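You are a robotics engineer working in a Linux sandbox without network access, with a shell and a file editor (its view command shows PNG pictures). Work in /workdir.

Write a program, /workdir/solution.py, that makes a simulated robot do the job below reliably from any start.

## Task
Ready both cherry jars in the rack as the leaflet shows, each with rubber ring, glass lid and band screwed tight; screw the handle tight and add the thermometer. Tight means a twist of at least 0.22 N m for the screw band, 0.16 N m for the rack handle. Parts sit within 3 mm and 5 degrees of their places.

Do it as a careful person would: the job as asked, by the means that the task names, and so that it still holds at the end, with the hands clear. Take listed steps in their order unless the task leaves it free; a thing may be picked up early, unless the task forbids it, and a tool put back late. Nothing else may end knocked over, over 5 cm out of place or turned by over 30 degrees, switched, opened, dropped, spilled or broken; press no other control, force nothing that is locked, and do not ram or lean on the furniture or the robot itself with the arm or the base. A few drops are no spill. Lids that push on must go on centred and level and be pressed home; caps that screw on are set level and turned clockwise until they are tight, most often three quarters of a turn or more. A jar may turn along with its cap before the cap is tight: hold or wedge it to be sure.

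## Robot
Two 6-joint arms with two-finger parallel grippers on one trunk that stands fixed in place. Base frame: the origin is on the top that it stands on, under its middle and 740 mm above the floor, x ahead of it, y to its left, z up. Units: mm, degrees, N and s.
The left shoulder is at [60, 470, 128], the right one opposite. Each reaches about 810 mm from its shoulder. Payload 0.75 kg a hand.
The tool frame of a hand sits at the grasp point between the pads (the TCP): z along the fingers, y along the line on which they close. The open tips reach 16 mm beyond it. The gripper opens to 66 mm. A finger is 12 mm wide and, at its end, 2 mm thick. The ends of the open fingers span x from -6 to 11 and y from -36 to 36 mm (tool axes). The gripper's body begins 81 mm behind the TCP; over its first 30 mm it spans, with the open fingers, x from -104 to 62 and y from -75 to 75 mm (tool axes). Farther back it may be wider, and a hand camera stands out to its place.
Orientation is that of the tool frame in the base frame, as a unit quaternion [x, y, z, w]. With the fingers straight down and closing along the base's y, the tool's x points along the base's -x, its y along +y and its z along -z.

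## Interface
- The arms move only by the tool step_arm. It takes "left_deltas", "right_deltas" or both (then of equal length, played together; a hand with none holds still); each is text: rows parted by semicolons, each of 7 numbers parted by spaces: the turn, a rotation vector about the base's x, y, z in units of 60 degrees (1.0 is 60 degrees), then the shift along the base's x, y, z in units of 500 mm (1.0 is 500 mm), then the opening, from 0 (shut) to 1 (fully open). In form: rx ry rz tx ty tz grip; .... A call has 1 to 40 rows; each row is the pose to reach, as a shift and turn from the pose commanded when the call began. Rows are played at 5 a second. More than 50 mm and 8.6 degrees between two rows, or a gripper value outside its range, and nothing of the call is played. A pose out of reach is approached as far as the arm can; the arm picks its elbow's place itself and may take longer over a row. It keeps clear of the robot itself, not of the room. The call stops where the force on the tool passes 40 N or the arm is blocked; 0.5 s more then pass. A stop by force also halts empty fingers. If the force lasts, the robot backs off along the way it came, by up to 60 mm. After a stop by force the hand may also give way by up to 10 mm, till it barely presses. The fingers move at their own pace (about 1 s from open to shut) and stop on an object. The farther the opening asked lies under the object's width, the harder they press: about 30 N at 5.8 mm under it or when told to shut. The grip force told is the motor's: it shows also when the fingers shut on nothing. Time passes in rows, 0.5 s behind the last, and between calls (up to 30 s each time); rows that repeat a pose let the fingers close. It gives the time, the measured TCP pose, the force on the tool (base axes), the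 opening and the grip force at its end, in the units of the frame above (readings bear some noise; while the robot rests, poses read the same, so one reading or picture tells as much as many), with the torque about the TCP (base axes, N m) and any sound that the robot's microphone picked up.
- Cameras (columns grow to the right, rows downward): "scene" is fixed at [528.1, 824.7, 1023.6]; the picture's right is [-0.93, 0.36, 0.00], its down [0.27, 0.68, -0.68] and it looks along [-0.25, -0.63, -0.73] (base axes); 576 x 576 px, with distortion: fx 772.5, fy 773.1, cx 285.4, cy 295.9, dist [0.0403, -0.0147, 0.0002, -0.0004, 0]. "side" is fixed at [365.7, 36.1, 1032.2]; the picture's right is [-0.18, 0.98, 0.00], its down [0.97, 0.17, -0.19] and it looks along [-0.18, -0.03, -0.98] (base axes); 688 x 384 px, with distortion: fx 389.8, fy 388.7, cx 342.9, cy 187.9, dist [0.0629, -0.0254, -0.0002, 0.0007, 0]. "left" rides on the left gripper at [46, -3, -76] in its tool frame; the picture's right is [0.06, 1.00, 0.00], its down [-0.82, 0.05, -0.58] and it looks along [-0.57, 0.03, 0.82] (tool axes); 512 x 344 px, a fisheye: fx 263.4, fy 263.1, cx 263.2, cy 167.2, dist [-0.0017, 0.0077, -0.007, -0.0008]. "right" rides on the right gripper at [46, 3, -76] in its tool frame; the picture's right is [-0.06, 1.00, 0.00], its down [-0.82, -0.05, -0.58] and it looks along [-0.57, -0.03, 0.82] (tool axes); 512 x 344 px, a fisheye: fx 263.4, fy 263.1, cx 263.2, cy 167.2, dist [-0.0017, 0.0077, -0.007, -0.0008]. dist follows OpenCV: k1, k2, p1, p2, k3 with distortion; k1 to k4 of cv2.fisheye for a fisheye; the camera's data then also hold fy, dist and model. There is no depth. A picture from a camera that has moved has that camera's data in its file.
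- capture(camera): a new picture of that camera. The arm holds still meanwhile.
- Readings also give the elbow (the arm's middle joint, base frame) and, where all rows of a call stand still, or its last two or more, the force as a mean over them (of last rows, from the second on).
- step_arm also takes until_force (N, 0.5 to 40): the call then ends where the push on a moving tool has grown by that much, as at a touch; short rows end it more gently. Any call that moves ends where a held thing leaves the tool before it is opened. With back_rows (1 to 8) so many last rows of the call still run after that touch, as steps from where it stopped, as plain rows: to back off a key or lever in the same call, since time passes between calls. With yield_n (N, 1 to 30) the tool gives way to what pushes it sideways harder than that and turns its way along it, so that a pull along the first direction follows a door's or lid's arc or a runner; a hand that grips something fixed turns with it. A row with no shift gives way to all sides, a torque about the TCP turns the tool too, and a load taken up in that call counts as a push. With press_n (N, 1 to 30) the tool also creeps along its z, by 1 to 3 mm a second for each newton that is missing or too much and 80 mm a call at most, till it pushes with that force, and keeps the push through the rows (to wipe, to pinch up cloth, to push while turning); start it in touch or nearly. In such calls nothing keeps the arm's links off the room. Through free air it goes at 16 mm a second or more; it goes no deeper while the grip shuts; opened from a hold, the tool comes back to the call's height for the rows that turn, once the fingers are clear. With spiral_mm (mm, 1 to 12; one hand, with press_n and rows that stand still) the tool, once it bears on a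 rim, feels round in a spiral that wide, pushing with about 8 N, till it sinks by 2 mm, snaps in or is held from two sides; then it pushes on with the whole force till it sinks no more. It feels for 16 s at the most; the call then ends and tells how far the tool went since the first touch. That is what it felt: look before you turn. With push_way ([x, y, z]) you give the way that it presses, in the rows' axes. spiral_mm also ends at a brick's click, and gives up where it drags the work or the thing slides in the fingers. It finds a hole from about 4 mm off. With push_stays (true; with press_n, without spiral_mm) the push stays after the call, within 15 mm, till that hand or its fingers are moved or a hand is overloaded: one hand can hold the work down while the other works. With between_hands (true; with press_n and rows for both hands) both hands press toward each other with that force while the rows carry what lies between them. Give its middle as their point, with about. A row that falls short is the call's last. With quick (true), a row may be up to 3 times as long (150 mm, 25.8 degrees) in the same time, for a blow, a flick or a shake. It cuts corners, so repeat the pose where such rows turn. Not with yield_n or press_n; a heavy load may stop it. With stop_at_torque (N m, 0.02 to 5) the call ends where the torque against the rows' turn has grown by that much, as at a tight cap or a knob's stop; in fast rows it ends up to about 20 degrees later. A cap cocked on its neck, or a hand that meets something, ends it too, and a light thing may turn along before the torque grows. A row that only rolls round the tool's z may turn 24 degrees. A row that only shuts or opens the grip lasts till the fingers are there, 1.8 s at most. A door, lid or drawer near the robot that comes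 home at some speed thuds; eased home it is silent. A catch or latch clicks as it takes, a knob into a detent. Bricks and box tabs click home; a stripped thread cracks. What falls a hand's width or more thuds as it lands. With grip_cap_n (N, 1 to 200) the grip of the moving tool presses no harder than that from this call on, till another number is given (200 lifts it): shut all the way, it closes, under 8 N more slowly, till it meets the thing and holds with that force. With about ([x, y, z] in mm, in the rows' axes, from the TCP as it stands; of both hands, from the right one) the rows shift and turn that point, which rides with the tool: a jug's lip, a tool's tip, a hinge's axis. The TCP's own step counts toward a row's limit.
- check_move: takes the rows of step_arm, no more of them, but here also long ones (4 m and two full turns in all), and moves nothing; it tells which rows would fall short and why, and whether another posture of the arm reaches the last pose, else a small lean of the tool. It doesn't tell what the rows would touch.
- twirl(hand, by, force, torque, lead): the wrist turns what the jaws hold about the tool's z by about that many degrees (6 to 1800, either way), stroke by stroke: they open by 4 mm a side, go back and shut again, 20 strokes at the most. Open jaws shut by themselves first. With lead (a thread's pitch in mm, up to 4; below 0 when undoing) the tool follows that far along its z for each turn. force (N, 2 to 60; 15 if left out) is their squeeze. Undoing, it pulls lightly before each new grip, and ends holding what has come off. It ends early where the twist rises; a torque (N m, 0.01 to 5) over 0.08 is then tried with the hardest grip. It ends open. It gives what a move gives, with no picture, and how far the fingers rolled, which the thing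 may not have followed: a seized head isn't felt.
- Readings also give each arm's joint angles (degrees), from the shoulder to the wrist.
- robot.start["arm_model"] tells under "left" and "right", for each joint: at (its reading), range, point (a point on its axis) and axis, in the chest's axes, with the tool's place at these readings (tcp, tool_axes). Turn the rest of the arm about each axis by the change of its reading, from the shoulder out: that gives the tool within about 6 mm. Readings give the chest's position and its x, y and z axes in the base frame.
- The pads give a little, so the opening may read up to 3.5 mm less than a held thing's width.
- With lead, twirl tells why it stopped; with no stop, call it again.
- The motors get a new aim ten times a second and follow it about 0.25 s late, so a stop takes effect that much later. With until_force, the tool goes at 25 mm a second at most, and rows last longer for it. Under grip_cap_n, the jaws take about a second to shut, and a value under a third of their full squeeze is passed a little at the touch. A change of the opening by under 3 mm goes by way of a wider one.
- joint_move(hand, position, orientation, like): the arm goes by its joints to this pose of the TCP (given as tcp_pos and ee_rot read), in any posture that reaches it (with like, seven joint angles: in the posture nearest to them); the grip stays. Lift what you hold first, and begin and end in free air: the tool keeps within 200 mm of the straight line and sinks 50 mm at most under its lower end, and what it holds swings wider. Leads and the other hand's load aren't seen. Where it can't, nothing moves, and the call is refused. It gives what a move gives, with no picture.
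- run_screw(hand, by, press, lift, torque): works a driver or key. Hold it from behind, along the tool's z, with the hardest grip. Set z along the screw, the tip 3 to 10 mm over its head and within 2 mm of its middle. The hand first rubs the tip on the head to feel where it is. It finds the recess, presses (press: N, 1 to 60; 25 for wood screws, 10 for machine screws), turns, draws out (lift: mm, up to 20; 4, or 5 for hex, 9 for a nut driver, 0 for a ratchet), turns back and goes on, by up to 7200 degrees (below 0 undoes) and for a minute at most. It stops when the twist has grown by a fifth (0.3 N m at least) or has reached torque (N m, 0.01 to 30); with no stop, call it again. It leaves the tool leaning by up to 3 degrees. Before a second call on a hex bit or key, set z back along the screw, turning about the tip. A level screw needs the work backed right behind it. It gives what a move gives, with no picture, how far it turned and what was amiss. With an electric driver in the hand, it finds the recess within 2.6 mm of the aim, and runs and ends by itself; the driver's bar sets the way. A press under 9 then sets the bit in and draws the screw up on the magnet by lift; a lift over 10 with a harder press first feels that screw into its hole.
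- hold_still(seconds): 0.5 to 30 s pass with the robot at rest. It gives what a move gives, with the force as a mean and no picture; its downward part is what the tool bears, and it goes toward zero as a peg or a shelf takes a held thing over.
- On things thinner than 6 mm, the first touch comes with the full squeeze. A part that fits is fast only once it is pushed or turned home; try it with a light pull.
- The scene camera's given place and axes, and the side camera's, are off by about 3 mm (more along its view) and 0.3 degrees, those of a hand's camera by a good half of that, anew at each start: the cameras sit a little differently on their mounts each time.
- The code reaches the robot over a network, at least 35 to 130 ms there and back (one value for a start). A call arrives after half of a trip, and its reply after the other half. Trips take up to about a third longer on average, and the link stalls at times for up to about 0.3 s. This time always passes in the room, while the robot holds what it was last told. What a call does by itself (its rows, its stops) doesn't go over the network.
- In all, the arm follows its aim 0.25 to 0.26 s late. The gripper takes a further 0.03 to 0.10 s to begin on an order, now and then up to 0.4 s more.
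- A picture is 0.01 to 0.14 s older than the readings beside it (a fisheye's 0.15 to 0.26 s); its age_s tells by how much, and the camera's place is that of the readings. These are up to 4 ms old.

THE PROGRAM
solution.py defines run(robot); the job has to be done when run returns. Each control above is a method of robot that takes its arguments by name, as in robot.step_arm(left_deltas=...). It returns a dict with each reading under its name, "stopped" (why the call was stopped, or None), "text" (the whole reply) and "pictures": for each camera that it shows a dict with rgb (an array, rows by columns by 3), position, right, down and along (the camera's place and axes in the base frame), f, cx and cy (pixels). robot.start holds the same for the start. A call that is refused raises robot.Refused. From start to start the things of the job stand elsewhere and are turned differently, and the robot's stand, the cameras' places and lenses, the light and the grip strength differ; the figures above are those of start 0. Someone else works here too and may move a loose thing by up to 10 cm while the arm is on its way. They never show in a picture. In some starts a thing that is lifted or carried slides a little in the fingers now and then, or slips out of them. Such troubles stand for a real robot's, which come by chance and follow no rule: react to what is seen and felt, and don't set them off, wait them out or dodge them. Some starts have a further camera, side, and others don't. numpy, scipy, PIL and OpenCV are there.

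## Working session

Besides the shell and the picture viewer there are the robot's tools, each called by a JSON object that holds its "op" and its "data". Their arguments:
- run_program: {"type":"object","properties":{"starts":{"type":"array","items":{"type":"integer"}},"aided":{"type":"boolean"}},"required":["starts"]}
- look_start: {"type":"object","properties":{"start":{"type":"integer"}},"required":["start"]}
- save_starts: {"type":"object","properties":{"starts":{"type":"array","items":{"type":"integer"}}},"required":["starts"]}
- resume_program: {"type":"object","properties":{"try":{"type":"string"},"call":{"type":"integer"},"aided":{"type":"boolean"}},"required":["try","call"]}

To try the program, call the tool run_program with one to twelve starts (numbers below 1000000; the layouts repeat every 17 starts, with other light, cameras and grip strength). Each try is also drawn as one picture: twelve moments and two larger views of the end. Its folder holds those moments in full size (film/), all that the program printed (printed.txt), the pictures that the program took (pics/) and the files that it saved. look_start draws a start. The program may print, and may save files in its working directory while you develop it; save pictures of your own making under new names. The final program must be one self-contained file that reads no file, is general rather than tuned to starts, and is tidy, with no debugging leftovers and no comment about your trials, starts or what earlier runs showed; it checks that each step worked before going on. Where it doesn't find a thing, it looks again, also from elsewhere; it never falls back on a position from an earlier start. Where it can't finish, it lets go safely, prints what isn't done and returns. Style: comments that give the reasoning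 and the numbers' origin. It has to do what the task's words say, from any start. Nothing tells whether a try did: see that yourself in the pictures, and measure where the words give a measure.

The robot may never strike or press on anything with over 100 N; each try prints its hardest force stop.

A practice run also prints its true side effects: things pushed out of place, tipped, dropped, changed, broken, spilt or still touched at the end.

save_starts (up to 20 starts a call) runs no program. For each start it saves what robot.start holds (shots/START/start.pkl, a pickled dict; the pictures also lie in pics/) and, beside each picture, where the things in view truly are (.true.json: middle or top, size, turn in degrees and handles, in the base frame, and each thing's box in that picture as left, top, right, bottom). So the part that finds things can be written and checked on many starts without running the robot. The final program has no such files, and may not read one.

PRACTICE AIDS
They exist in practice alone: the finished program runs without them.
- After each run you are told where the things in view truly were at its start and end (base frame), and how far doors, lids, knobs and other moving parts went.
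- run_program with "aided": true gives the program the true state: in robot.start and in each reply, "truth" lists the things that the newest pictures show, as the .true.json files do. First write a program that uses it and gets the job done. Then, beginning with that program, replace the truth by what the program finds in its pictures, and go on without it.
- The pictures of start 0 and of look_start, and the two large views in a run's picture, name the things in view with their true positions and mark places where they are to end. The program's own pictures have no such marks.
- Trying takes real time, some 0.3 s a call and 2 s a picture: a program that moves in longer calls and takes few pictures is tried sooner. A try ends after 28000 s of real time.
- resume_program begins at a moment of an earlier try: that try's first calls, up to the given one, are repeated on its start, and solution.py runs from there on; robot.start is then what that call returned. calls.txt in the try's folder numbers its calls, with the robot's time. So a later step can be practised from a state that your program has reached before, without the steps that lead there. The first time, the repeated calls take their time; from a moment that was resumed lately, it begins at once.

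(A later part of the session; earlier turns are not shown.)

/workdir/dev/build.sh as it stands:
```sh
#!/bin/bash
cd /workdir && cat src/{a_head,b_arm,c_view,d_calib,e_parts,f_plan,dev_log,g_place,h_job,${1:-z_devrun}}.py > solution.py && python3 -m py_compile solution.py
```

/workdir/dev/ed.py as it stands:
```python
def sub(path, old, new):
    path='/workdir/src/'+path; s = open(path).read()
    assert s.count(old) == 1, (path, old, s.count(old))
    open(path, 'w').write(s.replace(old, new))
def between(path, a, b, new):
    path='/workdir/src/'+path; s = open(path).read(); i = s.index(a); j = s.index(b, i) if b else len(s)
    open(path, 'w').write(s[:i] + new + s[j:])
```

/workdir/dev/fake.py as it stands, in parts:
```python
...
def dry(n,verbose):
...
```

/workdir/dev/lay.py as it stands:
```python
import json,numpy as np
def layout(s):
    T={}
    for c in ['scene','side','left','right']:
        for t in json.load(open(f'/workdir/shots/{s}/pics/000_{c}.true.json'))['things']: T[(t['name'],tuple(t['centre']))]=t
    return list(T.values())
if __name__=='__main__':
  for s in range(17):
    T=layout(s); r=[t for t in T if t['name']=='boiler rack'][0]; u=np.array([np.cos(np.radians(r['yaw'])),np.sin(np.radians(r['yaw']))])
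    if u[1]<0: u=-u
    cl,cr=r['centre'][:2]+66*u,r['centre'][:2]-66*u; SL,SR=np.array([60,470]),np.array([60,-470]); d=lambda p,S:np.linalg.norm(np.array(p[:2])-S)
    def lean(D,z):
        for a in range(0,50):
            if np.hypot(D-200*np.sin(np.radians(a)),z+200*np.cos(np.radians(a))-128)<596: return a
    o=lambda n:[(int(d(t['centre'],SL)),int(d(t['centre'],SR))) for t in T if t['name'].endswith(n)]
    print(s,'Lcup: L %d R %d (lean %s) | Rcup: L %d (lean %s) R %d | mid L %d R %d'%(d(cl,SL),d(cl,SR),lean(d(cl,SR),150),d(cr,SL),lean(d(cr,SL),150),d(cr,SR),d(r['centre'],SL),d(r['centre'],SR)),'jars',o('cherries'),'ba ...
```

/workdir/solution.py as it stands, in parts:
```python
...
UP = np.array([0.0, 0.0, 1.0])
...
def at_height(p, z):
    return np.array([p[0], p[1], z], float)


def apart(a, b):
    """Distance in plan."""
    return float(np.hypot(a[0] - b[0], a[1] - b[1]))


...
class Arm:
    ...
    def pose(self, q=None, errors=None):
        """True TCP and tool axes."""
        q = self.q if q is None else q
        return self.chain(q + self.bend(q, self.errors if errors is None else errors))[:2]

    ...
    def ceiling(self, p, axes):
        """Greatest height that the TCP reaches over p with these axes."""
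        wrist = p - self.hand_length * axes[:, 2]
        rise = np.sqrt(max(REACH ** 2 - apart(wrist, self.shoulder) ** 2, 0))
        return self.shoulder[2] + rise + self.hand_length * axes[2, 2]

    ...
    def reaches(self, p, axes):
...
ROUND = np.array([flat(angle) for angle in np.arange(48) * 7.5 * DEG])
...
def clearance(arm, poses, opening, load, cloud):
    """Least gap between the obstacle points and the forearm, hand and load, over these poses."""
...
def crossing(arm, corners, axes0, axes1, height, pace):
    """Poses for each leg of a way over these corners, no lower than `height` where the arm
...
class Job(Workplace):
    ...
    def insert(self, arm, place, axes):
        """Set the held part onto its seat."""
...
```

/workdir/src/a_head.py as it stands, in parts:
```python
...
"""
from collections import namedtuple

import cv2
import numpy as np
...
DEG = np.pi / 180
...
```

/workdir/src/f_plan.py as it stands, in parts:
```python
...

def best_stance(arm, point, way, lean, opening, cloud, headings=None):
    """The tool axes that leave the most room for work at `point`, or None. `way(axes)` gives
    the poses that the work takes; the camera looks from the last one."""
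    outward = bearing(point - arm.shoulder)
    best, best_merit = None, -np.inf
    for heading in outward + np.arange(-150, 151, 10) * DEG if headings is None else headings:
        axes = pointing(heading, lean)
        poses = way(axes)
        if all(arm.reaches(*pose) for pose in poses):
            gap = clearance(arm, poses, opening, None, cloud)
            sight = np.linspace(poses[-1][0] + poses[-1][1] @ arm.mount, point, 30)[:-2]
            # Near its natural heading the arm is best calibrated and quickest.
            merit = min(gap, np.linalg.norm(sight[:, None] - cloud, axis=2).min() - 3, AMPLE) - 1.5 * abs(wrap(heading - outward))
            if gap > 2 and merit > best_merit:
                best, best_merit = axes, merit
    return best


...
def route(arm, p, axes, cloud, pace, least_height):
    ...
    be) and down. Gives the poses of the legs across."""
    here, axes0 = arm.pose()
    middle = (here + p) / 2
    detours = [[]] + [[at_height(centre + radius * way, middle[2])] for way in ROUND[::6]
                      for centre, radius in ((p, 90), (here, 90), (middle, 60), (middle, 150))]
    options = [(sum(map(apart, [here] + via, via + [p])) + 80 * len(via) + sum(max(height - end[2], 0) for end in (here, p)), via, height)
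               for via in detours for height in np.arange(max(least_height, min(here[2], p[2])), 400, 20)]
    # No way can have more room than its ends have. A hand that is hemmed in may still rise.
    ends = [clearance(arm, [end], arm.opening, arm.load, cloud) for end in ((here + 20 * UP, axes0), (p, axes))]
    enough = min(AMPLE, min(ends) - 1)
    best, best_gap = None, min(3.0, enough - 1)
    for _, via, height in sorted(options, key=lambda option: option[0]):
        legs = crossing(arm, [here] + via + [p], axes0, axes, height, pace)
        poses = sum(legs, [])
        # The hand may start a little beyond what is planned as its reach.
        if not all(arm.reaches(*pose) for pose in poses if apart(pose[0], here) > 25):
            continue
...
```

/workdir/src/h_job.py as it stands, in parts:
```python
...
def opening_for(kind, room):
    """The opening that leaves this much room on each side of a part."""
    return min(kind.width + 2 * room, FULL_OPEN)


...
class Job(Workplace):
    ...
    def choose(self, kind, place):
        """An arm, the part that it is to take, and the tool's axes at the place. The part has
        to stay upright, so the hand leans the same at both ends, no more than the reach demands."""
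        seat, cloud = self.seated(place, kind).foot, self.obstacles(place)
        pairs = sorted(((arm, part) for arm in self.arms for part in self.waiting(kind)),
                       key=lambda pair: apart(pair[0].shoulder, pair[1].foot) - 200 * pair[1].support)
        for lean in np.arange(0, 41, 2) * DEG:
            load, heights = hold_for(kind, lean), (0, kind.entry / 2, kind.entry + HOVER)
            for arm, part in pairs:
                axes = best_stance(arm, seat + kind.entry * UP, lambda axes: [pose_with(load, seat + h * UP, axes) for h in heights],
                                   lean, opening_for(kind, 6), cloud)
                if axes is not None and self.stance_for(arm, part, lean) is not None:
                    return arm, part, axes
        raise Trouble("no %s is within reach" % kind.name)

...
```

```bash
cd /workdir && cat > /tmp/d7.py <<'E'
import sys; sys.path.insert(0,'/workdir/dev'); sys.path.insert(0,'/workdir')
import fake, solution as S, traceback, numpy as np
from solution import *
R=S.route
def route(arm,p,axes,cloud,pace,lh):
    try: return R(arm,p,axes,cloud,pace,lh)
    except S.Trouble:
        here,axes0=arm.pose(); print(arm.opening,[clearance(arm,[(here+z*UP,axes0)],arm.opening,arm.load,cloud) for z in (0,10,20)],arm.ceiling(here,axes0))
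        for via in [[]]+[[at_height(here+r*w,200)] for w in ROUND[::6] for r in (45,90)]:
            legs=crossing(arm,[here]+via+[p],axes0,axes,200,pace); poses=sum(legs,[])
            print(via,all(arm.reaches(*q) for q in poses if apart(q[0],here)>25),np.array([clearance(arm,[q],arm.opening,arm.load,cloud) for q in poses]).round())
        raise SystemExit
S.route=route
fake.dry(7,[])
E
OMP_NUM_THREADS=1 python3 /tmp/d7.py
```

```text
27.400032000000003 [np.float64(1.7391091447434066), np.float64(4.3092881923255), np.float64(12.50803266762405)] 187.209880741337
[] True [  2.   7.   8.   9.  11.  18.  32.  50.  61.  74.  89. 106.  95.  86.  77.  68.  60.  54.  56.  60.]
[array([233.47, -75.82, 200.  ])] True [  2.  10.  24.  34.  34.  31.  26.  27.  32.  37.  45.  55.  65.  78.  89. 100. 113.  96.  86.  76.  67.  59.  55.  56.  60.]
[array([278.47, -75.82, 200.  ])] True [  2.  11.  24.  42.  56.  67.  67.  70.  63.  55.  48.  50.  57.  63.  72.  81.  91. 101. 112. 121.  95.  85.  75.  66.  58.  55.  56.  60.]
[array([220.29, -44.  , 200.  ])] True [  2.  11.  24.  35.  35.  37.  39.  42.  47.  53.  62.  72.  82.  94. 107.  94.  85.  76.  67.  59.  54.  56.  60.]
[array([252.11, -12.18, 200.  ])] True [  2.  11.  24.  43.  58.  66.  66.  62.  62.  65.  69.  74.  80.  88.  97. 108. 118.  91.  82.  72.  64.  56.  55.  56.  60.]
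[array([188.47, -30.82, 200.  ])] True [  2.   9.  14.  22.  22.  25.  29.  35.  42.  52.  65.  75.  88. 103.  94.  86.  77.  68.  59.  54.  56.  60.]
[array([188.47,  14.18, 200.  ])] True [  2.   9.  14.  31.  44.  53.  53.  57.  61.  66.  72.  80.  90. 102.  93.  85.  76.  67.  58.  54.  56.  60.]
[array([156.65, -44.  , 200.  ])] True [  2.   5.   5.   3.   3.   6.  11.  21.  36.  50.  57.  71.  87. 106.  92.  90.  80.  70.  61.  54.  56.  60.]
[array([124.83, -12.18, 200.  ])] True [ 2.  5.  5.  4. 16. 28. 28. 38. 49. 52. 55. 69. 85. 98. 90. 94. 83. 72. 62. 54. 56. 60.]
[array([143.47, -75.82, 200.  ])] True [ 2.  2.  2.  1.  1.  1.  1.  4. 20. 37. 51. 55. 72. 84. 99. 91. 93. 82. 72. 62. 54. 56. 60.]
[array([ 98.47, -75.82, 200.  ])] True [ 2.  2.  2.  5. 16. 24. 24. 19. 21. 29. 46. 55. 48. 55. 64. 87. 89. 98. 89. 76. 65. 55. 56. 60.]
[array([ 156.65, -107.64,  200.  ])] True [  2.  -4.  -7. -11. -11.  -2.   2.   1.   2.   5.  22.  41.  55.  65.  77.  88. 102.  95.  92.  82.  71.  62.  55.  56.  60.]
[array([ 124.83, -139.46,  200.  ])] True [  2.  -4.  -9. -14. -11. -23. -23.  -3.  16.  29.  23.  16.  16.  34.  54.  59.  56.  64.  83.  97.  95.  97.  85.  74.  64.  55.  56.  60.]
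[array([ 188.47, -120.82,  200.  ])] True [  2.   0.  -0. -10. -10.  -4.  -1.   1.   1.   5.  10.  19.  33.  53.  70.  84.  91. 106.  97.  91.  81.  71.  61.  55.  56.  60.]
[array([ 188.47, -165.82,  200.  ])] False [  2.   0.  -0. -14. -22. -17. -17. -23. -17.  -9.  -5.   6.   7.   9.  13.  25.  40.  60.  76.  83.  92.  94.  98.  94.  83.  72.  63.  55.  56.  60.]
[array([ 220.29, -107.64,  200.  ])] True [  2.   7.  15.  18.  18.  17.  20.  14.  10.  14.  20.  27.  39.  55.  73.  87. 100. 111.  98.  89.  78.  69.  60.  55.  56.  60.]
[array([ 252.11, -139.46,  200.  ])] False [  2.   7.  15.   7.  -8.   4.   4.   9.  11.  32.  37.  33.  21.  22.  29.  37.  51.  68.  85.  97. 104.  97. 101.  90.  79.  69.  60.  55.  57.  60.]
```

```bash
cd /workdir && cat > /tmp/e3.py <<'E'
import sys; sys.path.insert(0,'/workdir/dev')
from ed import *
sub('f_plan.py','''    ends = [clearance(arm, [end], arm.opening, arm.load, cloud) for end in ((here + 20 * UP, axes0), (p, axes))]''',
'''    risen = at_height(here, np.clip(arm.ceiling(here, axes0), here[2], here[2] + 20))
    ends = [clearance(arm, [end], arm.opening, arm.load, cloud) for end in ((risen, axes0), (p, axes))]''')
sub('f_plan.py','def best_stance(arm, point, way, lean, opening, cloud, headings=None):','def best_stance(arm, point, way, lean, opening, cloud, headings=None, least_gap=2.0):')
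sub('f_plan.py','if gap > 2 and merit','if gap > least_gap and merit')
sub('h_job.py','''        for lean in np.arange(0, 41, 2) * DEG:
            load, heights''','''        for least_gap, lean in product((7, 2), np.arange(0, 37, 2) * DEG):
            load, heights''')
sub('h_job.py','''lean, opening_for(kind, 6), cloud)
                if axes''','''lean, opening_for(kind, 6), cloud, least_gap=least_gap)
                if axes''')
sub('a_head.py','from collections import namedtuple\n','from collections import namedtuple\nfrom itertools import product\n')
E
python3 /tmp/e3.py; dev/build.sh; (OMP_NUM_THREADS=1 python3 dev/fake.py '=====,TROUBLE,FAILED' 7 15 1 3 > /tmp/f1.txt 2>&1 & OMP_NUM_THREADS=1 python3 dev/fake.py '=====,TROUBLE,FAILED' 4 6 8 9 > /tmp/f2.txt 2>&1; wait; cat /tmp/f1.txt /tmp/f2.txt | cut -c1-150 | grep -v " 0.0$")
```

```text
===== glass lid second cup right 75.8 6.0
===== screw band second cup right 75.8 4.0
===== rack handle stud left -70.3 6.0
===== thermometer tube left -146.0 24.0
start 7 calls 591 rows 3045 pics 102 t 993 36s
===== glass lid second cup left -81.4 10.0
===== screw band second cup left -81.4 12.0
===== thermometer tube left -43.7 12.0
start 15 calls 627 rows 3130 pics 102 t 1034 28s
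===== jar first cup right 72.1 2.0
===== rubber ring first cup right 72.1 4.0
start 1 calls 622 rows 3064 pics 101 t 1017 23s
===== glass lid second cup left -77.8 8.0
===== screw band second cup left -77.8 10.0
start 3 calls 652 rows 3166 pics 103 t 1057 22s
===== glass lid second cup left -76.0 6.0
===== screw band second cup left -76.0 8.0
start 4 calls 609 rows 3070 pics 101 t 1010 30s
start 6 calls 633 rows 3108 pics 105 t 1033 30s
===== jar first cup right 77.4 4.0
===== rubber ring first cup right 77.4 4.0
start 8 calls 550 rows 2837 pics 99 t 925 20s
===== jar first cup left -77.6 4.0
===== rubber ring first cup left -77.6 4.0
start 9 calls 626 rows 3028 pics 102 t 1012 25s
```

{"op": "run_program", "data": {"starts": [2,7,13,15,10,9], "aided": true}}

```text
start 2: the program ran to its end; ended at 1725 s after 1211 calls; force stops 0; side effects: none; picture: runs/020_start2/film.png
truly, at the start (base frame, mm): boiler rack middle [186.0, -18.0, 22.0], turned 91.0 degrees; open jar of cherries middle [92.0, -213.0, 53.0], turned 92.0 degrees; rubber ring middle [280.0, -291.0, 18.0], turned 71.0 degrees; glass lid middle [324.0, 61.0, 6.0], turned 115.0 degrees; open jar of cherries middle [181.0, -301.0, 53.0], turned 117.0 degrees; rubber ring middle [306.0, -215.0, 18.0], turned 71.0 degrees; glass lid middle [343.0, 183.0, 6.0], turned 65.0 degrees; bottling thermometer middle [61.0, 310.0, 82.0], turned 72.0 degrees; screw band middle [158.0, 179.0, 14.0], turned 86.0 degrees; screw band middle [242.0, 204.0, 14.0], turned 119.0 degrees; rack handle middle [37.0, 234.0, 88.0], turned 72.0 degrees; ring board middle [293.0, -253.0, 8.0], turned 71.0 degrees; handle holder middle [49.0, 272.0, 20.0], turned 72.0 degrees
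truly, at the end (base frame, mm): boiler rack middle [178.0, -27.0, 22.0], turned 64.0 degrees; open jar of cherries middle [148.0, -86.0, 61.0], turned 52.0 degrees; rubber ring middle [207.0, 32.0, 106.0], turned 110.0 degrees; glass lid middle [148.0, -85.0, 114.0], turned 97.0 degrees; open jar of cherries middle [207.0, 33.0, 61.0], turned 113.0 degrees; rubber ring middle [147.0, -86.0, 106.0], turned 104.0 degrees; glass lid middle [207.0, 32.0, 114.0], turned 10.0 degrees; bottling thermometer middle [216.0, -45.0, 84.0], turned 65.0 degrees; screw band middle [148.0, -86.0, 108.0], turned -173.0 degrees; screw band middle [207.0, 33.0, 108.0], turned 147.0 degrees; rack handle middle [178.0, -27.0, 94.0], turned 75.0 degrees; ring board middle [292.0, -254.0, 8.0], turned 71.0 degrees; handle holder middle [49.0, 272.0, 20.0], turned 72.0 degrees

start 7: the program ran to its end; ended at 1511 s after 1066 calls; force stops 0; side effects: none; picture: runs/020_start7/film.png
truly, at the start (base frame, mm): boiler rack middle [152.0, -67.0, 22.0], turned 84.0 degrees; open jar of cherries middle [20.0, -201.0, 53.0], turned 72.0 degrees; rubber ring middle [266.0, -377.0, 18.0], turned 112.0 degrees; glass lid middle [261.0, 91.0, 6.0], turned 100.0 degrees; open jar of cherries middle [128.0, -258.0, 53.0], turned 108.0 degrees; rubber ring middle [236.0, -303.0, 18.0], turned 112.0 degrees; glass lid middle [245.0, 198.0, 6.0], turned 67.0 degrees; bottling thermometer middle [27.0, 258.0, 82.0], turned 109.0 degrees; screw band middle [179.0, 106.0, 14.0], turned 81.0 degrees; screw band middle [140.0, 201.0, 14.0], turned 94.0 degrees; rack handle middle [52.0, 183.0, 88.0], turned 109.0 degrees; ring board middle [251.0, -340.0, 8.0], turned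 112.0 degrees; handle holder middle [39.0, 220.0, 20.0], turned 109.0 degrees
truly, at the end (base frame, mm): boiler rack middle [151.0, -77.0, 22.0], turned 83.0 degrees; open jar of cherries middle [143.0, -141.0, 61.0], turned 49.0 degrees; rubber ring middle [159.0, -10.0, 106.0], turned 165.0 degrees; glass lid middle [142.0, -141.0, 114.0], turned 143.0 degrees; open jar of cherries middle [159.0, -10.0, 61.0], turned 112.0 degrees; rubber ring middle [143.0, -142.0, 106.0], turned 143.0 degrees; glass lid middle [159.0, -10.0, 114.0], turned 45.0 degrees; bottling thermometer middle [27.0, 258.0, 82.0], turned 109.0 degrees; screw band middle [143.0, -141.0, 108.0], turned -109.0 degrees; screw band middle [159.0, -10.0, 108.0], turned -179.0 degrees; rack handle middle [151.0, -77.0, 94.0], turned 133.0 degrees; ring board middle [251.0, -340.0, 8.0], turned 112.0 degrees; handle holder middle [39.0, 220.0, 20.0], turned 109.0 degrees
FAILED the thermometer the thermometer could not be fitted

start 13: the program ran to its end; ended at 1692 s after 1180 calls; force stops 0; side effects: none; picture: runs/020_start13/film.png
truly, at the start (base frame, mm): boiler rack middle [190.0, 110.0, 22.0], turned 71.0 degrees; open jar of cherries middle [135.0, -62.0, 53.0], turned 107.0 degrees; rubber ring middle [286.0, -246.0, 18.0], turned 82.0 degrees; glass lid middle [328.0, 181.0, 6.0], turned 116.0 degrees; open jar of cherries middle [176.0, -176.0, 53.0], turned 113.0 degrees; rubber ring middle [296.0, -167.0, 18.0], turned 82.0 degrees; glass lid middle [296.0, 322.0, 6.0], turned 78.0 degrees; bottling thermometer middle [39.0, 268.0, 82.0], turned 97.0 degrees; screw band middle [166.0, 285.0, 14.0], turned 79.0 degrees; screw band middle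 [194.0, 377.0, 14.0], turned 63.0 degrees; rack handle middle [50.0, 189.0, 88.0], turned 97.0 degrees; ring board middle [291.0, -207.0, 8.0], turned 82.0 degrees
truly, at the end (base frame, mm): boiler rack middle [190.0, 111.0, 22.0], turned 71.0 degrees; open jar of cherries middle [210.0, 173.0, 61.0], turned 128.0 degrees; rubber ring middle [210.0, 172.0, 106.0], turned 128.0 degrees; glass lid middle [211.0, 172.0, 114.0], turned 88.0 degrees; open jar of cherries middle [168.0, 48.0, 61.0], turned 125.0 degrees; rubber ring middle [168.0, 48.0, 106.0], turned 135.0 degrees; glass lid middle [168.0, 48.0, 114.0], turned 35.0 degrees; bottling thermometer middle [230.0, 96.0, 84.0], turned -3.0 degrees; screw band middle [168.0, 48.0, 108.0], turned 109.0 degrees; screw band middle [210.0, 173.0, 108.0], turned -153.0 degrees; rack handle middle [190.0, 111.0, 94.0], turned 126.0 degrees; ring board middle [290.0, -207.0, 8.0], turned 82.0 degrees; handle holder middle [45.0, 228.0, 20.0], turned 97.0 degrees

start 15: the program ran to its end; ended at 1614 s after 1136 calls; force stops 0; side effects: none; picture: runs/020_start15/film.png
truly, at the start (base frame, mm): boiler rack middle [179.0, -45.0, 22.0], turned 61.0 degrees; open jar of cherries middle [-1.0, -230.0, 53.0], turned 82.0 degrees; rubber ring middle [285.0, -332.0, 18.0], turned 88.0 degrees; glass lid middle [276.0, 123.0, 6.0], turned 75.0 degrees; open jar of cherries middle [130.0, -248.0, 53.0], turned 57.0 degrees; rubber ring middle [288.0, -252.0, 18.0], turned 88.0 degrees; glass lid middle [245.0, 210.0, 6.0], turned 66.0 degrees; bottling thermometer middle [-7.0, 261.0, 82.0], turned 109.0 degrees; screw band middle [176.0, 133.0, 14.0], turned 82.0 degrees; screw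 band middle [108.0, 236.0, 14.0], turned 99.0 degrees; rack handle middle [19.0, 186.0, 88.0], turned 109.0 degrees; ring board middle [287.0, -292.0, 8.0], turned 88.0 degrees; handle holder middle [6.0, 223.0, 20.0], turned 109.0 degrees
truly, at the end (base frame, mm): boiler rack middle [167.0, -57.0, 22.0], turned 11.0 degrees; open jar of cherries middle [103.0, -68.0, 61.0], turned 14.0 degrees; rubber ring middle [232.0, -44.0, 106.0], turned 116.0 degrees; glass lid middle [232.0, -44.0, 114.0], turned 30.0 degrees; open jar of cherries middle [232.0, -44.0, 61.0], turned 9.0 degrees; rubber ring middle [103.0, -69.0, 106.0], turned 89.0 degrees; glass lid middle [103.0, -69.0, 114.0], turned -10.0 degrees; bottling thermometer middle [-8.0, 261.0, 82.0], turned 109.0 degrees; screw band middle [232.0, -44.0, 108.0], turned 169.0 degrees; screw band middle [103.0, -68.0, 108.0], turned -121.0 degrees; rack handle middle [167.0, -57.0, 94.0], turned 25.0 degrees; ring board middle [286.0, -292.0, 8.0], turned 88.0 degrees; handle holder middle [6.0, 223.0, 20.0], turned 109.0 degrees
FAILED the thermometer the thermometer could not be fitted

start 10: the program ran to its end; ended at 1670 s after 1143 calls; force stops 0; side effects: none; picture: runs/020_start10/film.png
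truly, at the start (base frame, mm): boiler rack middle [157.0, -40.0, 22.0], turned -75.0 degrees; open jar of cherries middle [239.0, 136.0, 53.0], turned -102.0 degrees; rubber ring middle [16.0, 221.0, 18.0], turned -105.0 degrees; glass lid middle [-48.0, -117.0, 6.0], turned -86.0 degrees; open jar of cherries middle [183.0, 234.0, 53.0], turned -62.0 degrees; rubber ring middle [-5.0, 144.0, 18.0], turned -105.0 degrees; glass lid middle [5.0, -270.0, 6.0], turned -65.0 degrees; bottling thermometer middle [289.0, -305.0, 82.0], turned -65.0 degrees; screw band middle [139.0, -212.0, 14.0], turned -88.0 degrees; screw band middle [131.0, -298.0, 14.0], turned -108.0 degrees; rack handle middle [255.0, -233.0, 88.0], turned -65.0 degrees; handle holder middle [272.0, -269.0, 20.0], turned -65.0 degrees; leaflet middle [480.0, -2.0, 133.0], turned -82.0 degrees
truly, at the end (base frame, mm): boiler rack middle [157.0, -38.0, 22.0], turned -75.0 degrees; open jar of cherries middle [141.0, 26.0, 61.0], turned -122.0 degrees; rubber ring middle [141.0, 26.0, 106.0], turned -141.0 degrees; glass lid middle [174.0, -102.0, 114.0], turned 128.0 degrees; open jar of cherries middle [174.0, -102.0, 61.0], turned -78.0 degrees; rubber ring middle [174.0, -101.0, 106.0], turned -22.0 degrees; glass lid middle [141.0, 26.0, 114.0], turned -92.0 degrees; bottling thermometer middle [288.0, -304.0, 82.0], turned -65.0 degrees; screw band middle [174.0, -102.0, 108.0], turned -61.0 degrees; screw band middle [141.0, 26.0, 108.0], turned 77.0 degrees; rack handle middle [157.0, -38.0, 94.0], turned -26.0 degrees; handle holder middle [272.0, -268.0, 20.0], turned -65.0 degrees; star anise jar middle [533.0, -585.0, 55.0], turned -102.0 degrees; pectin jar middle [545.0, -685.0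, 55.0], turned -82.0 degrees; ring board middle [5.0, 183.0, 8.0], turned -105.0 degrees
FAILED the thermometer the thermometer could not be fitted

start 9: the program ran to its end; ended at 1675 s after 1198 calls; force stops 0; side effects: none; picture: runs/020_start9/film.png
truly, at the start (base frame, mm): boiler rack middle [171.0, -10.0, 22.0], turned -82.0 degrees; open jar of cherries middle [239.0, 180.0, 53.0], turned -80.0 degrees; rubber ring middle [18.0, 247.0, 18.0], turned -74.0 degrees; glass lid middle [6.0, -123.0, 6.0], turned -58.0 degrees; open jar of cherries middle [134.0, 223.0, 53.0], turned -81.0 degrees; rubber ring middle [40.0, 170.0, 18.0], turned -74.0 degrees; glass lid middle [4.0, -225.0, 6.0], turned -129.0 degrees; bottling thermometer middle [293.0, -259.0, 82.0], turned -78.0 degrees; screw band middle [192.0, -198.0, 14.0], turned -89.0 degrees; screw band middle [180.0, -281.0, 14.0], turned -74.0 degrees; rack handle middle [277.0, -181.0, 88.0], turned -78.0 degrees; leaflet middle [478.0, 100.0, 133.0], turned -86.0 degrees; handle holder middle [285.0, -220.0, 20.0], turned -78.0 degrees; ring board middle [29.0, 208.0, 8.0], turned -74.0 degrees
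truly, at the end (base frame, mm): boiler rack middle [165.0, -21.0, 22.0], turned -105.0 degrees; open jar of cherries middle [181.0, 42.0, 61.0], turned -122.0 degrees; rubber ring middle [148.0, -83.0, 106.0], turned -26.0 degrees; glass lid middle [148.0, -83.0, 114.0], turned -56.0 degrees; open jar of cherries middle [148.0, -83.0, 61.0], turned -107.0 degrees; rubber ring middle [181.0, 42.0, 106.0], turned -42.0 degrees; glass lid middle [181.0, 42.0, 114.0], turned -177.0 degrees; bottling thermometer middle [123.0, -10.0, 84.0], turned -109.0 degrees; screw band middle [181.0, 42.0, 108.0], turned -55.0 degrees; screw band middle [148.0, -83.0, 108.0], turned -43.0 degrees; rack handle middle [165.0, -21.0, 94.0], turned -68.0 degrees; handle holder middle [285.0, -220.0, 20.0], turned -78.0 degrees; star anise jar middle [533.0, -535.0, 55.0], turned -102.0 degrees; pectin jar middle [545.0, -635.0, 55.0], turned -82.0 degrees; ring board middle [29.0, 208.0, 8.0], turned -74.0 degrees; leaflet middle [478.0, 100.0, 133.0], turned -86.0 degrees
```

```bash
cd /workdir; for s in 2 7 13 15 10 9; do echo "--- $s"; grep -E "TROUBLE|inserted|seek|deliberate|TEXT|TIGHT|SITS" runs/020_start$s/dev.txt | sed -E 's/ r rack.*//; s/\(.off., array//' | cut -c1-230; done
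```

```text
--- 2
155 inserted jar [-0.63  1.88  0.77] [ 0.   2.3 -2.5] ([184.0, 50.0, 61.0], [8.0, 115.0], 0, 140.0)
161 SITS jar [-1.58  0.28  1.26] tilt 0.55 1.0 True ([4.7, 0. , 1.3]), [8.0, 114.0], 'tilt', 0)
201 inserted jar [0.41 1.11 0.64] [-1.4 -1.   3.3] ([188.0, -82.0, 61.0], [8.0, 115.0], 1, 81.0)
207 SITS jar [ 0.15 -0.48  1.21] tilt 0.55 1.0 True ([3.8, 0. , 1.2]), [8.0, 114.0], 'tilt', 0)
242 inserted rubber ring [-0.33  0.09  0.05] [2.3 9.3 1.6] ([184.0, 49.0, 110.0], [107.0, 113.0], 2, 137.0)
248 SITS rubber ring [ 0.11  0.51 -0.22] tilt 0.44 0.98 True ([ 5.1,  1.9, -0.2]), [104.0, 108.0], 'tilt', 0)
285 inserted rubber ring [0.25 0.32 1.51] [0.4 0.5 7.3] ([188.0, -83.0, 111.0], [109.0, 113.0], 0, 132.0)
298 inserted rubber ring [0.43 0.44 1.77] [0.3 0.7 6.8] ([188.0, -83.0, 111.0], [108.0, 114.0], 1, 133.0)
312 inserted rubber ring [-0.12  0.28  0.08] [0.2 1.4 5.7] ([189.0, -84.0, 109.0], [107.0, 112.0], 1, 132.0)
318 SITS rubber ring [-2.19 -0.22 -0.54] tilt 0.49 1.0 True ([ 4.4,  1. , -0.5]), [104.0, 108.0], 'tilt', 0)
350 inserted glass lid [-0.33  0.88 -0.35] [1.2 1.4 8.6] ([186.0, -84.0, 114.0], [108.0, 121.0], 0, 123.0)
356 SITS glass lid [-0.63  0.3   0.89] tilt 6.34 0.77 True ([ 3.8, -0. ,  1.1]), [108.0, 121.0], 'tilt', 0)
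386 TROUBLE the glass lid has swung in the fingers
431 inserted glass lid [0.1  0.72 0.81] [-1.3  0.9  5.2] ([185.0, 49.0, 114.0], [108.0, 121.0], 0, 38.0)
437 SITS glass lid [ 0.88 -1.61 -0.82] tilt 6.05 0.65 True ([ 4.3, -1.3, -0.6]), [108.0, 121.0], 'tilt', 0)
478 inserted screw band [ 0.06  0.84 -0.66] [  3.7 -14.9   5.9] ([186.0, -83.0, 114.0], [100.0, 129.0], 1, 41.0)
484 SITS screw band [ 0.04  0.5  -0.9 ] tilt 0.26 0.99 True ([ 4.3,  0.4, -0.3]), [100.0, 128.0], 'tilt', 0)
520 inserted screw band [ 0.2  -0.38 -0.23] [ 0.3 -3.8  6.7] ([184.0, 49.0, 114.0], [100.0, 129.0], 0, 101.0)
526 SITS screw band [-0.27 -0.61  0.04] tilt 0.07 1.0 True ([3.6, 0.4, 0.7]), [100.0, 128.0], 'tilt', 0)
701 TIGHT [0.01 0.05 0.07 0.05 0.06 0.09 0.4 ] 6.5 True
839 TIGHT [0.02 0.08 0.04 0.06 0.02 0.46] 6.44 True
863 deliberate [ 1.87 -1.16  0.  ]
883 inserted rack handle [-1.94  0.24 -0.02] [  3.  -13.5   4.2] ([187.0, -20.0, 99.0], [17.0, 181.0], 0, 92.0)
892 SITS rack handle [ 1.1  -0.19 -0.6 ] tilt 0.58 0.94 True ([ 4.3, -0.6, -1.1]), [17.0, 180.0], 'tilt', 0)
1111 TIGHT [0.02 0.04 0.06 0.05 0.06 0.27] 4.96 True
1134 deliberate [ 0.47 -2.15  0.  ]
1139 TROUBLE the left arm finds no free way
1174 deliberate [-1.02 -1.95  0.  ]
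1202 inserted thermometer [ 0.57 -1.15 -0.2 ] [-0.9  0.6  0.6] ([217.0, -48.0, 84.0], [8.0, 161.0], 2, 65.0)
1208 SITS thermometer [-5.56 -1.74  0.57] tilt 2.07 1.0 True ([ 3.2, -0.7,  0.5]), [8.0, 160.0], 'tilt', 0)
--- 7
141 inserted jar [-0.33  0.04  0.23] [0.8 0.9 6.5] ([159.0, 0.0, 61.0], [8.0, 114.0], 0, 114.0)
147 SITS jar [-0.52 -0.42  0.77] tilt 0.73 1.0 True ([ 4.4, -0.8,  0.8]), [8.0, 114.0], 'tilt', 0)
190 inserted jar [0.56 0.7  0.24] [-0.3 -0.8  8.7] ([146.0, -131.0, 61.0], [8.0, 114.0], 0, 49.0)
196 SITS jar [-0.29 -0.6   1.03] tilt 0.8 1.0 True ([ 4.4, -1. ,  1. ]), [8.0, 114.0], 'tilt', 0)
228 inserted rubber ring [ 0.04 -0.11  0.23] [0.8 2.6 3.2] ([159.0, -1.0, 110.0], [108.0, 112.0], 1, 166.0)
234 SITS rubber ring [ 0.29  0.22 -0.74] tilt 1.69 0.98 True ([ 4.9,  1.1, -0.7]), [104.0, 108.0], 'tilt', 0)
265 inserted rubber ring [ 0.18 -0.18  0.53] [0.4 0.6 2.7] ([146.0, -132.0, 110.0], [108.0, 112.0], 0, 144.0)
271 SITS rubber ring [ 0.15  0.21 -0.71] tilt 1.14 0.98 True ([ 5.4,  1.1, -0.7]), [104.0, 108.0], 'tilt', 0)
301 inserted glass lid [-0.48 -0.01 -0.35] [0.6 0.  6.7] ([146.0, -132.0, 115.0], [108.0, 121.0], 1, 145.0)
307 SITS glass lid [-0.11  0.77 -0.49] tilt 2.22 0.71 True ([ 5.1,  1.3, -0.2]), [108.0, 121.0], 'tilt', 0)
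331 TEXT stopped in row 8 (left hand): the held thing left the tool; the commanded pose is now the measured one ['stopped in row 8 (left hand): the held thing left the tool; the commanded pose is now the measured one']
331 TROUBLE the left arm was stopped: stopped in row 8 (left hand): the held thing left the tool; the commanded pose is now the measured one
382 inserted glass lid [-0.09 -0.47  0.47] [ 2.1 -8.4  7. ] ([159.0, -2.0, 114.0], [108.0, 121.0], 0, 47.0)
388 SITS glass lid [-0.3  -0.49  0.76] tilt 5.44 0.83 True ([3.2, 1.7, 1. ]), [108.0, 121.0], 'tilt', 0)
429 inserted screw band [ 0.81  0.13 -0.18] [ 0.9  0.6 10.1] ([146.0, -131.0, 114.0], [100.0, 129.0], 0, 81.0)
435 SITS screw band [ 0.55  0.12 -0.33] tilt 0.49 0.98 True ([5.3, 0.5, 0.3]), [100.0, 128.0], 'tilt', 0)
472 inserted screw band [-0.26 -0.23  0.11] [ 1.  -3.3  2.6] ([159.0, -1.0, 115.0], [101.0, 130.0], 0, 10.0)
478 SITS screw band [-0.54 -0.12 -0.56] tilt 0.64 1.0 True ([ 3.8, -0. ,  0.1]), [100.0, 128.0], 'tilt', 0)
631 TIGHT [0.04 0.06 0.05 0.02 0.07 0.46] 6.44 True
823 TIGHT [0.11 0.07 0.07 0.03 0.02 0.05 0.03 0.   0.02 0.46] 6.5 True
851 deliberate [ 1.89 -1.13  0.  ]
865 inserted rack handle [-2.35  1.1  -0.32] [ -0.4 -10.1  10.8] ([153.0, -74.0, 99.0], [17.0, 180.0], 0, 120.0)
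874 SITS rack handle [ 1.68 -3.59 -1.52] tilt 0.94 0.92 True ([ 4.2, -1.5, -2. ]), [17.0, 180.0], 'tilt', 0)
1063 TIGHT [0.04 0.03 0.07 0.07 0.25] 4.85 True
1063 TROUBLE no thermometer is within reach
1063 TROUBLE no thermometer is within reach
1063 TROUBLE no thermometer is within reach
1063 TROUBLE no thermometer is within reach
1063 TROUBLE no thermometer is within reach
1063 TROUBLE no thermometer is within reach
--- 13
117 inserted jar [-0.07  0.1   0.37] [-0.1 -0.1  1. ] ([211.0, 172.0, 62.0], [9.0, 115.0], 0, 127.0)
123 SITS jar [-0.42  0.24  0.88] tilt 0.47 1.0 True ([ 0.2, -0.8,  0.9]), [8.0, 114.0], 'tilt', 0)
146 TEXT stopped in row 7 (right hand): the held thing left the tool; the commanded pose is now the measured one ['stopped in row 7 (right hand): the held thing left the tool; the commanded pose is now the measured one']
146 TROUBLE the right arm was stopped: stopped in row 7 (right hand): the held thing left the tool; the commanded pose is now the measured one
190 inserted jar [-0.81 -1.    1.17] [0.8 1.2 4.4] ([168.0, 50.0, 61.0], [8.0, 115.0], 1, 123.0)
196 SITS jar [-0.48  0.34  1.38] tilt 0.36 1.0 True ([-1.3, -0.2,  1.4]), [8.0, 114.0], 'tilt', 0)
230 inserted rubber ring [-0.02  0.52 -2.15] [2.  3.5 6.5] ([211.0, 173.0, 107.0], [105.0, 109.0], 0, 129.0)
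236 SITS rubber ring [0.2  0.68 0.25] tilt 0.29 0.85 True ([0.2, 0. , 0.3]), [104.0, 108.0], 'tilt', 0)
274 inserted rubber ring [0.72 1.17 2.05] [ 0.7  2.5 -0.2] ([169.0, 50.0, 112.0], [109.0, 114.0], 1, 137.0)
288 inserted rubber ring [0.3  0.53 2.04] [0.2 3.2 7.1] ([168.0, 50.0, 111.0], [109.0, 114.0], 1, 138.0)
308 inserted rubber ring [-0.25  0.45  2.15] [0.  2.8 2.9] ([169.0, 50.0, 112.0], [109.0, 114.0], 1, 137.0)
321 inserted rubber ring [0.47 1.16 1.79] [ 0.1 -0.1  5.6] ([168.0, 50.0, 111.0], [106.0, 117.0], 6, 138.0)
341 inserted rubber ring [ 0.48 -0.09  1.95] [0.6 5.2 3.2] ([169.0, 50.0, 112.0], [107.0, 117.0], 6, 137.0)
347 TROUBLE the rubber ring has swung in the fingers
404 inserted rubber ring [ 0.29 -0.07  0.7 ] [1.4 6.2 2.2] ([168.0, 49.0, 110.0], [108.0, 112.0], 1, 135.0)
410 SITS rubber ring [0.6  0.28 0.08] tilt 0.37 1.0 True ([-0.9,  0.8,  0.1]), [104.0, 108.0], 'tilt', 0)
447 inserted glass lid [0.47 0.23 0.04] [ 0.  -3.1  2.5] ([169.0, 49.0, 115.0], [108.0, 121.0], 1, 34.0)
453 SITS glass lid [ 0.89 -0.44 -0.03] tilt 6.08 0.67 True ([-0.2, -2. ,  0.2]), [108.0, 121.0], 'tilt', 0)
488 inserted glass lid [-0.12  0.19 -0.13] [ 0.6 -0.3  7.3] ([212.0, 173.0, 114.0], [108.0, 121.0], 0, 90.0)
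494 SITS glass lid [ 0.32 -0.34 -0.17] tilt 3.96 0.67 True ([ 0.1, -2.4,  0.1]), [108.0, 121.0], 'tilt', 0)
534 inserted screw band [-0.1   0.56 -0.99] [ 0.5 -2.3  7.8] ([168.0, 49.0, 114.0], [100.0, 129.0], 1, -65.0)
540 SITS screw band [ 0.2   0.05 -0.21] tilt 0.33 0.98 True ([-0.9, -1.1,  0.4]), [100.0, 129.0], 'tilt', 0)
574 inserted screw band [ 0.41  1.17 -0.42] [-0.7 -1.1  5.2] ([212.0, 173.0, 114.0], [100.0, 129.0], 1, 36.0)
580 SITS screw band [ 0.43  1.24 -0.77] tilt 0.68 0.97 True ([ 0.1, -1.9, -0.1]), [100.0, 128.0], 'tilt', 0)
721 TIGHT [0.05 0.02 0.02 0.06 0.08 0.42] 6.5 True
856 TIGHT [0.06 0.02 0.06 0.05 0.05 0.35] 6.44 True
882 deliberate [1.62 1.48 0.  ]
898 inserted rack handle [-1.51 -1.26 -0.85] [ 0.4 -2.4  7.2] ([189.0, 111.0, 99.0], [17.0, 180.0], 0, 118.0)
907 SITS rack handle [-0.71 -1.6  -1.26] tilt 0.75 0.94 True ([ 0.5, -2.4, -1.8]), [17.0, 180.0], 'tilt', 0)
1096 TIGHT [0.05 0.06 0.01 0.07 0.29] 4.86 True
1117 TROUBLE the fingers missed the thermometer
1143 deliberate [-0.45  2.15  0.  ]
1171 inserted thermometer [ 0.07 -2.14 -0.46] [-0.4 -1.7  3.8] ([230.0, 99.0, 85.0], [9.0, 162.0], 3, -3.0)
1177 SITS thermometer [-4.97 -0.67  2.13] tilt 2.09 1.0 True ([-0.6, -1.6,  2.1]), [8.0, 160.0], 'tilt', 0)
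--- 15
139 inserted jar [ 0.4   0.4  -0.19] [ 1.5  6.7 10.1] ([211.0, 14.0, 61.0], [8.0, 114.0], 0, 57.0)
145 SITS jar [ 0.24 -0.78  0.46] tilt 0.62 1.0 True ([1.3, 0. , 0.5]), [8.0, 114.0], 'tilt', 0)
156 TROUBLE the jar has been moved
198 inserted jar [-0.81  0.8   0.14] [-0.1 -0.4  7.7] ([147.0, -101.0, 61.0], [8.0, 115.0], 1, 62.0)
204 SITS jar [-0.11  0.21  0.2 ] tilt 0.66 1.0 True ([0.8, 0.4, 0.2]), [8.0, 114.0], 'tilt', 0)
240 inserted rubber ring [ 0.41  0.93 -0.23] [0.2 4.5 8.9] ([211.0, 14.0, 109.0], [107.0, 111.0], 1, 164.0)
246 SITS rubber ring [-1.11  0.26 -0.66] tilt 0.57 1.0 True ([ 1.1,  1.7, -0.7]), [104.0, 108.0], 'tilt', 0)
279 inserted rubber ring [ 0.34 -0.47  0.03] [0.1 1.2 2. ] ([147.0, -102.0, 110.0], [107.0, 113.0], 2, 139.0)
285 SITS rubber ring [ 0.45 -0.37 -1.12] tilt 0.97 1.0 True ([ 1.4,  1.6, -1.1]), [104.0, 108.0], 'tilt', 0)
323 inserted glass lid [-0.02 -1.32  0.95] [-1.2  9.3 -0.9] ([147.0, -103.0, 116.0], [107.0, 125.0], 5, 40.0)
329 SITS glass lid [-0.52 -0.1   0.37] tilt 4.22 0.69 True ([0.9, 3.2, 0.6]), [108.0, 121.0], 'tilt', 0)
368 inserted glass lid [ 0.64 -1.07  0.53] [ 3.  -8.3  5.7] ([210.0, 12.0, 114.0], [108.0, 121.0], 0, 81.0)
374 SITS glass lid [ 0.81 -0.54  0.56] tilt 4.76 0.85 True ([1.3, 2.7, 0.8]), [108.0, 121.0], 'tilt', 0)
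411 inserted screw band [ 0.93 -0.82  0.04] [ 1.2 -6.7  6.9] ([148.0, -104.0, 115.0], [100.0, 130.0], 1, 117.0)
417 SITS screw band [ 0.53 -0.51 -0.22] tilt 0.43 0.99 True ([0.9, 2.4, 0.4]), [100.0, 128.0], 'tilt', 0)
456 inserted screw band [-0.38  0.57 -0.65] [ 2.4 -3.5  5.7] ([209.0, 12.0, 114.0], [100.0, 129.0], 0, 47.0)
462 SITS screw band [ 0.17  0.07 -0.57] tilt 0.54 1.0 True ([1.1, 1.9, 0.1]), [100.0, 128.0], 'tilt', 0)
599 TIGHT [0.07 0.06 0.05 0.06 0.04 0.41] 6.5 True
787 TIGHT [0.04 0.05 0.03 0.07 0.03 0.05 0.07 0.07 0.04 0.44] 6.5 True
815 deliberate [-1.47 -1.63  0.  ]
827 inserted rack handle [0.38 0.28 0.53] [-0.4  3.9 -0.6] ([177.0, -50.0, 100.0], [18.0, 182.0], 2, 79.0)
836 SITS rack handle [-1.31 -2.66 -1.02] tilt 0.46 0.83 True ([ 0.9,  1.4, -1.5]), [17.0, 180.0], 'tilt', 0)
1051 TIGHT [0.05 0.05 0.06 0.07 0.04 0.29] 5.08 True
1066 TROUBLE the tube is not where it was
1079 TROUBLE the tube is not where it was
1092 TROUBLE the tube is not where it was
1105 TROUBLE the tube is not where it was
1118 TROUBLE the tube is not where it was
1131 TROUBLE the tube is not where it was
--- 10
133 inserted jar [-0.51  1.37  1.97] [-0.5  9.  -6.1] ([173.0, -105.0, 62.0], [8.0, 115.0], 1, -77.0)
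139 SITS jar [-1.34  2.16  1.08] tilt 0.77 1.0 True ([1.2, 4.1, 1.1]), [8.0, 114.0], 'tilt', 0)
171 inserted jar [-0.56  0.2   0.59] [ 1.1 -0.8  0. ] ([139.0, 23.0, 62.0], [9.0, 115.0], 1, -120.0)
177 SITS jar [-1.51  0.94  0.92] tilt 0.72 1.0 True ([-0.6,  2.5,  0.9]), [8.0, 114.0], 'tilt', 0)
210 inserted rubber ring [-0.11  0.23  0.41] [  1.8 -14.8   4.6] ([173.0, -103.0, 109.0], [107.0, 112.0], 1, -20.0)
216 SITS rubber ring [ 0.1  -0.27 -0.23] tilt 2.01 1.0 True ([ 1.7,  1.9, -0.2]), [104.0, 108.0], 'tilt', 0)
252 inserted rubber ring [ 0.03 -0.54  0.3 ] [ 0.9 -1.3  8.7] ([139.0, 23.0, 110.0], [108.0, 113.0], 0, -139.0)
265 inserted rubber ring [ 0.25 -1.25  0.2 ] [ 1.9 -3.8 13.3] ([140.0, 22.0, 110.0], [108.0, 112.0], 1, -140.0)
279 inserted rubber ring [-0.04 -0.01  0.09] [ 0.7 -1.   6.5] ([141.0, 23.0, 110.0], [108.0, 112.0], 0, -139.0)
285 SITS rubber ring [ 1.1  -0.13 -0.68] tilt 1.07 1.0 True ([-0.1,  1.1, -0.7]), [104.0, 108.0], 'tilt', 0)
332 inserted glass lid [0.27 0.09 0.74] [0.2 2.2 0.5] ([141.0, 24.0, 114.0], [108.0, 121.0], 0, -90.0)
338 SITS glass lid [0.28 1.3  0.16] tilt 3.36 0.71 True ([-2.4,  2.4,  0.4]), [108.0, 121.0], 'tilt', 0)
377 inserted glass lid [0.64 1.25 0.52] [ 1.4  2.4 11.2] ([174.0, -102.0, 114.0], [108.0, 121.0], 1, 129.0)
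383 SITS glass lid [0.48 1.61 0.78] tilt 5.06 0.88 True ([-0.3,  1. ,  1. ]), [108.0, 121.0], 'tilt', 0)
420 inserted screw band [ 0.09 -0.18 -0.22] [ 2.3  4.9 10.8] ([141.0, 24.0, 114.0], [100.0, 129.0], 0, -94.0)
426 SITS screw band [-0.1  -0.03  0.38] tilt 0.46 0.99 True ([-2.4,  0.5,  1. ]), [100.0, 128.0], 'tilt', 0)
466 inserted screw band [ 0.34 -0.   -0.2 ] [-0.6  0.4  9.5] ([174.0, -102.0, 115.0], [100.0, 129.0], 1, 131.0)
472 SITS screw band [-0.36 -0.74  0.27] tilt 0.67 1.0 True ([-0.5,  0.9,  0.9]), [100.0, 128.0], 'tilt', 0)
615 TIGHT [0.09 0.03 0.04 0.09 0.06 0.15 0.74] 6.44 True
755 TIGHT [0.07 0.08 0.1  0.08 0.02 0.42] 6.49 True
782 deliberate [1.46 1.64 0.  ]
797 inserted rack handle [-1.74 -0.55 -0.15] [-0.7  0.3 11.3] ([158.0, -38.0, 99.0], [17.0, 181.0], 0, -38.0)
806 SITS rack handle [-1.76  2.32 -1.14] tilt 0.38 0.79 True ([-1.7,  1.4, -1.6]), [17.0, 180.0], 'tilt', 0)
1000 TIGHT [0.05 0.05 0.07 0.04 0.25] 4.85 True
1021 TROUBLE the fingers missed the thermometer
1045 TROUBLE the fingers missed the thermometer
1069 TROUBLE the fingers missed the thermometer
1092 TROUBLE the fingers missed the thermometer
1115 TROUBLE the fingers missed the thermometer
1138 TROUBLE the fingers missed the thermometer
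--- 9
147 inserted jar [ 0.6  -2.07  2.32] [ 0.  -2.2 -0.3] ([181.0, -78.0, 62.0], [8.0, 116.0], 2, -84.0)
153 SITS jar [0.01 0.7  1.82] tilt 0.49 1.0 True ([0.6, 2.5, 1.8]), [8.0, 114.0], 'tilt', 0)
164 TROUBLE the jar has been moved
205 inserted jar [-0.85  0.69 -0.3 ] [-0.4  4.5  1.2] ([162.0, 55.0, 61.0], [8.0, 114.0], 0, -98.0)
211 SITS jar [-1.28  0.12  1.24] tilt 0.49 1.0 True ([-1.7,  2.7,  1.2]), [8.0, 114.0], 'tilt', 0)
252 inserted rubber ring [ 0.1  -0.04 -0.66] [ 2.4 -9.3  3.8] ([181.0, -75.0, 108.0], [106.0, 110.0], 1, -3.0)
258 SITS rubber ring [1.6  0.   0.61] tilt 0.97 1.0 True ([0.5, 2.6, 0.6]), [104.0, 108.0], 'tilt', 0)
291 inserted rubber ring [0.32 0.4  0.07] [ 0.4 -1.6  3.6] ([162.0, 55.0, 111.0], [108.0, 113.0], 1, -18.0)
297 SITS rubber ring [ 0.48 -0.33 -0.78] tilt 0.2 0.98 True ([-0.9,  1.3, -0.8]), [104.0, 108.0], 'tilt', 0)
335 inserted glass lid [-0.32  0.1  -0.02] [2.1 4.8 4.9] ([161.0, 55.0, 115.0], [108.0, 122.0], 2, -152.0)
341 SITS glass lid [-0.43  0.57 -0.56] tilt 5.36 0.67 True ([-1.1,  1.3, -0.3]), [108.0, 121.0], 'tilt', 0)
380 inserted glass lid [-0.28  0.65  0.32] [ 0.2  1.1 10.1] ([182.0, -74.0, 114.0], [108.0, 121.0], 0, -31.0)
386 SITS glass lid [-0.12  0.53  0.32] tilt 5.14 0.83 True ([0.1, 0.2, 0.5]), [108.0, 121.0], 'tilt', 0)
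400 TROUBLE the screw band has been moved
444 inserted screw band [-0.27  0.1   0.42] [ 2.8 14.6  1.8] ([161.0, 55.0, 116.0], [101.0, 131.0], 1, 157.0)
450 SITS screw band [-0.05 -0.42  0.08] tilt 0.31 0.97 True ([-2.1, -0.7,  0.7]), [100.0, 128.0], 'tilt', 0)
485 inserted screw band [-0.22  0.13 -1.01] [ 0.5 -0.5  6.8] ([181.0, -74.0, 114.0], [100.0, 129.0], 1, -74.0)
491 SITS screw band [-0.67 -0.2  -0.3 ] tilt 0.61 0.98 True ([0.5, 1.3, 0.3]), [100.0, 128.0], 'tilt', 0)
686 TIGHT [0.01 0.01 0.03 0.06 0.05 0.02 0.03 0.04 0.05 0.11 0.01 0.34] 6.5 True
864 TIGHT [0.08 0.04 0.08 0.13 0.1  0.35] 6.5 True
891 deliberate [-0.43 -2.16  0.  ]
912 inserted rack handle [ 1.01  1.5  -0.55] [2.7 7.9 2.4] ([171.0, -8.0, 99.0], [17.0, 180.0], 0, -54.0)
921 SITS rack handle [-0.39 -0.1  -1.56] tilt 0.63 0.88 True ([-0.3,  1.5, -2.1]), [17.0, 180.0], 'tilt', 0)
1141 TIGHT [0.02 0.05 0.04 0.03 0.08 0.29] 4.94 True
1164 deliberate [2.03 0.86 0.  ]
1189 inserted thermometer [-1.6   0.6   0.19] [0.2 5.9 5.8] ([124.0, -10.0, 87.0], [10.0, 163.0], 1, -108.0)
1195 SITS thermometer [5.4  2.39 1.03] tilt 2.64 1.0 True ([1.5, 2. , 0.9]), [8.0, 160.0], 'tilt', 0)
```

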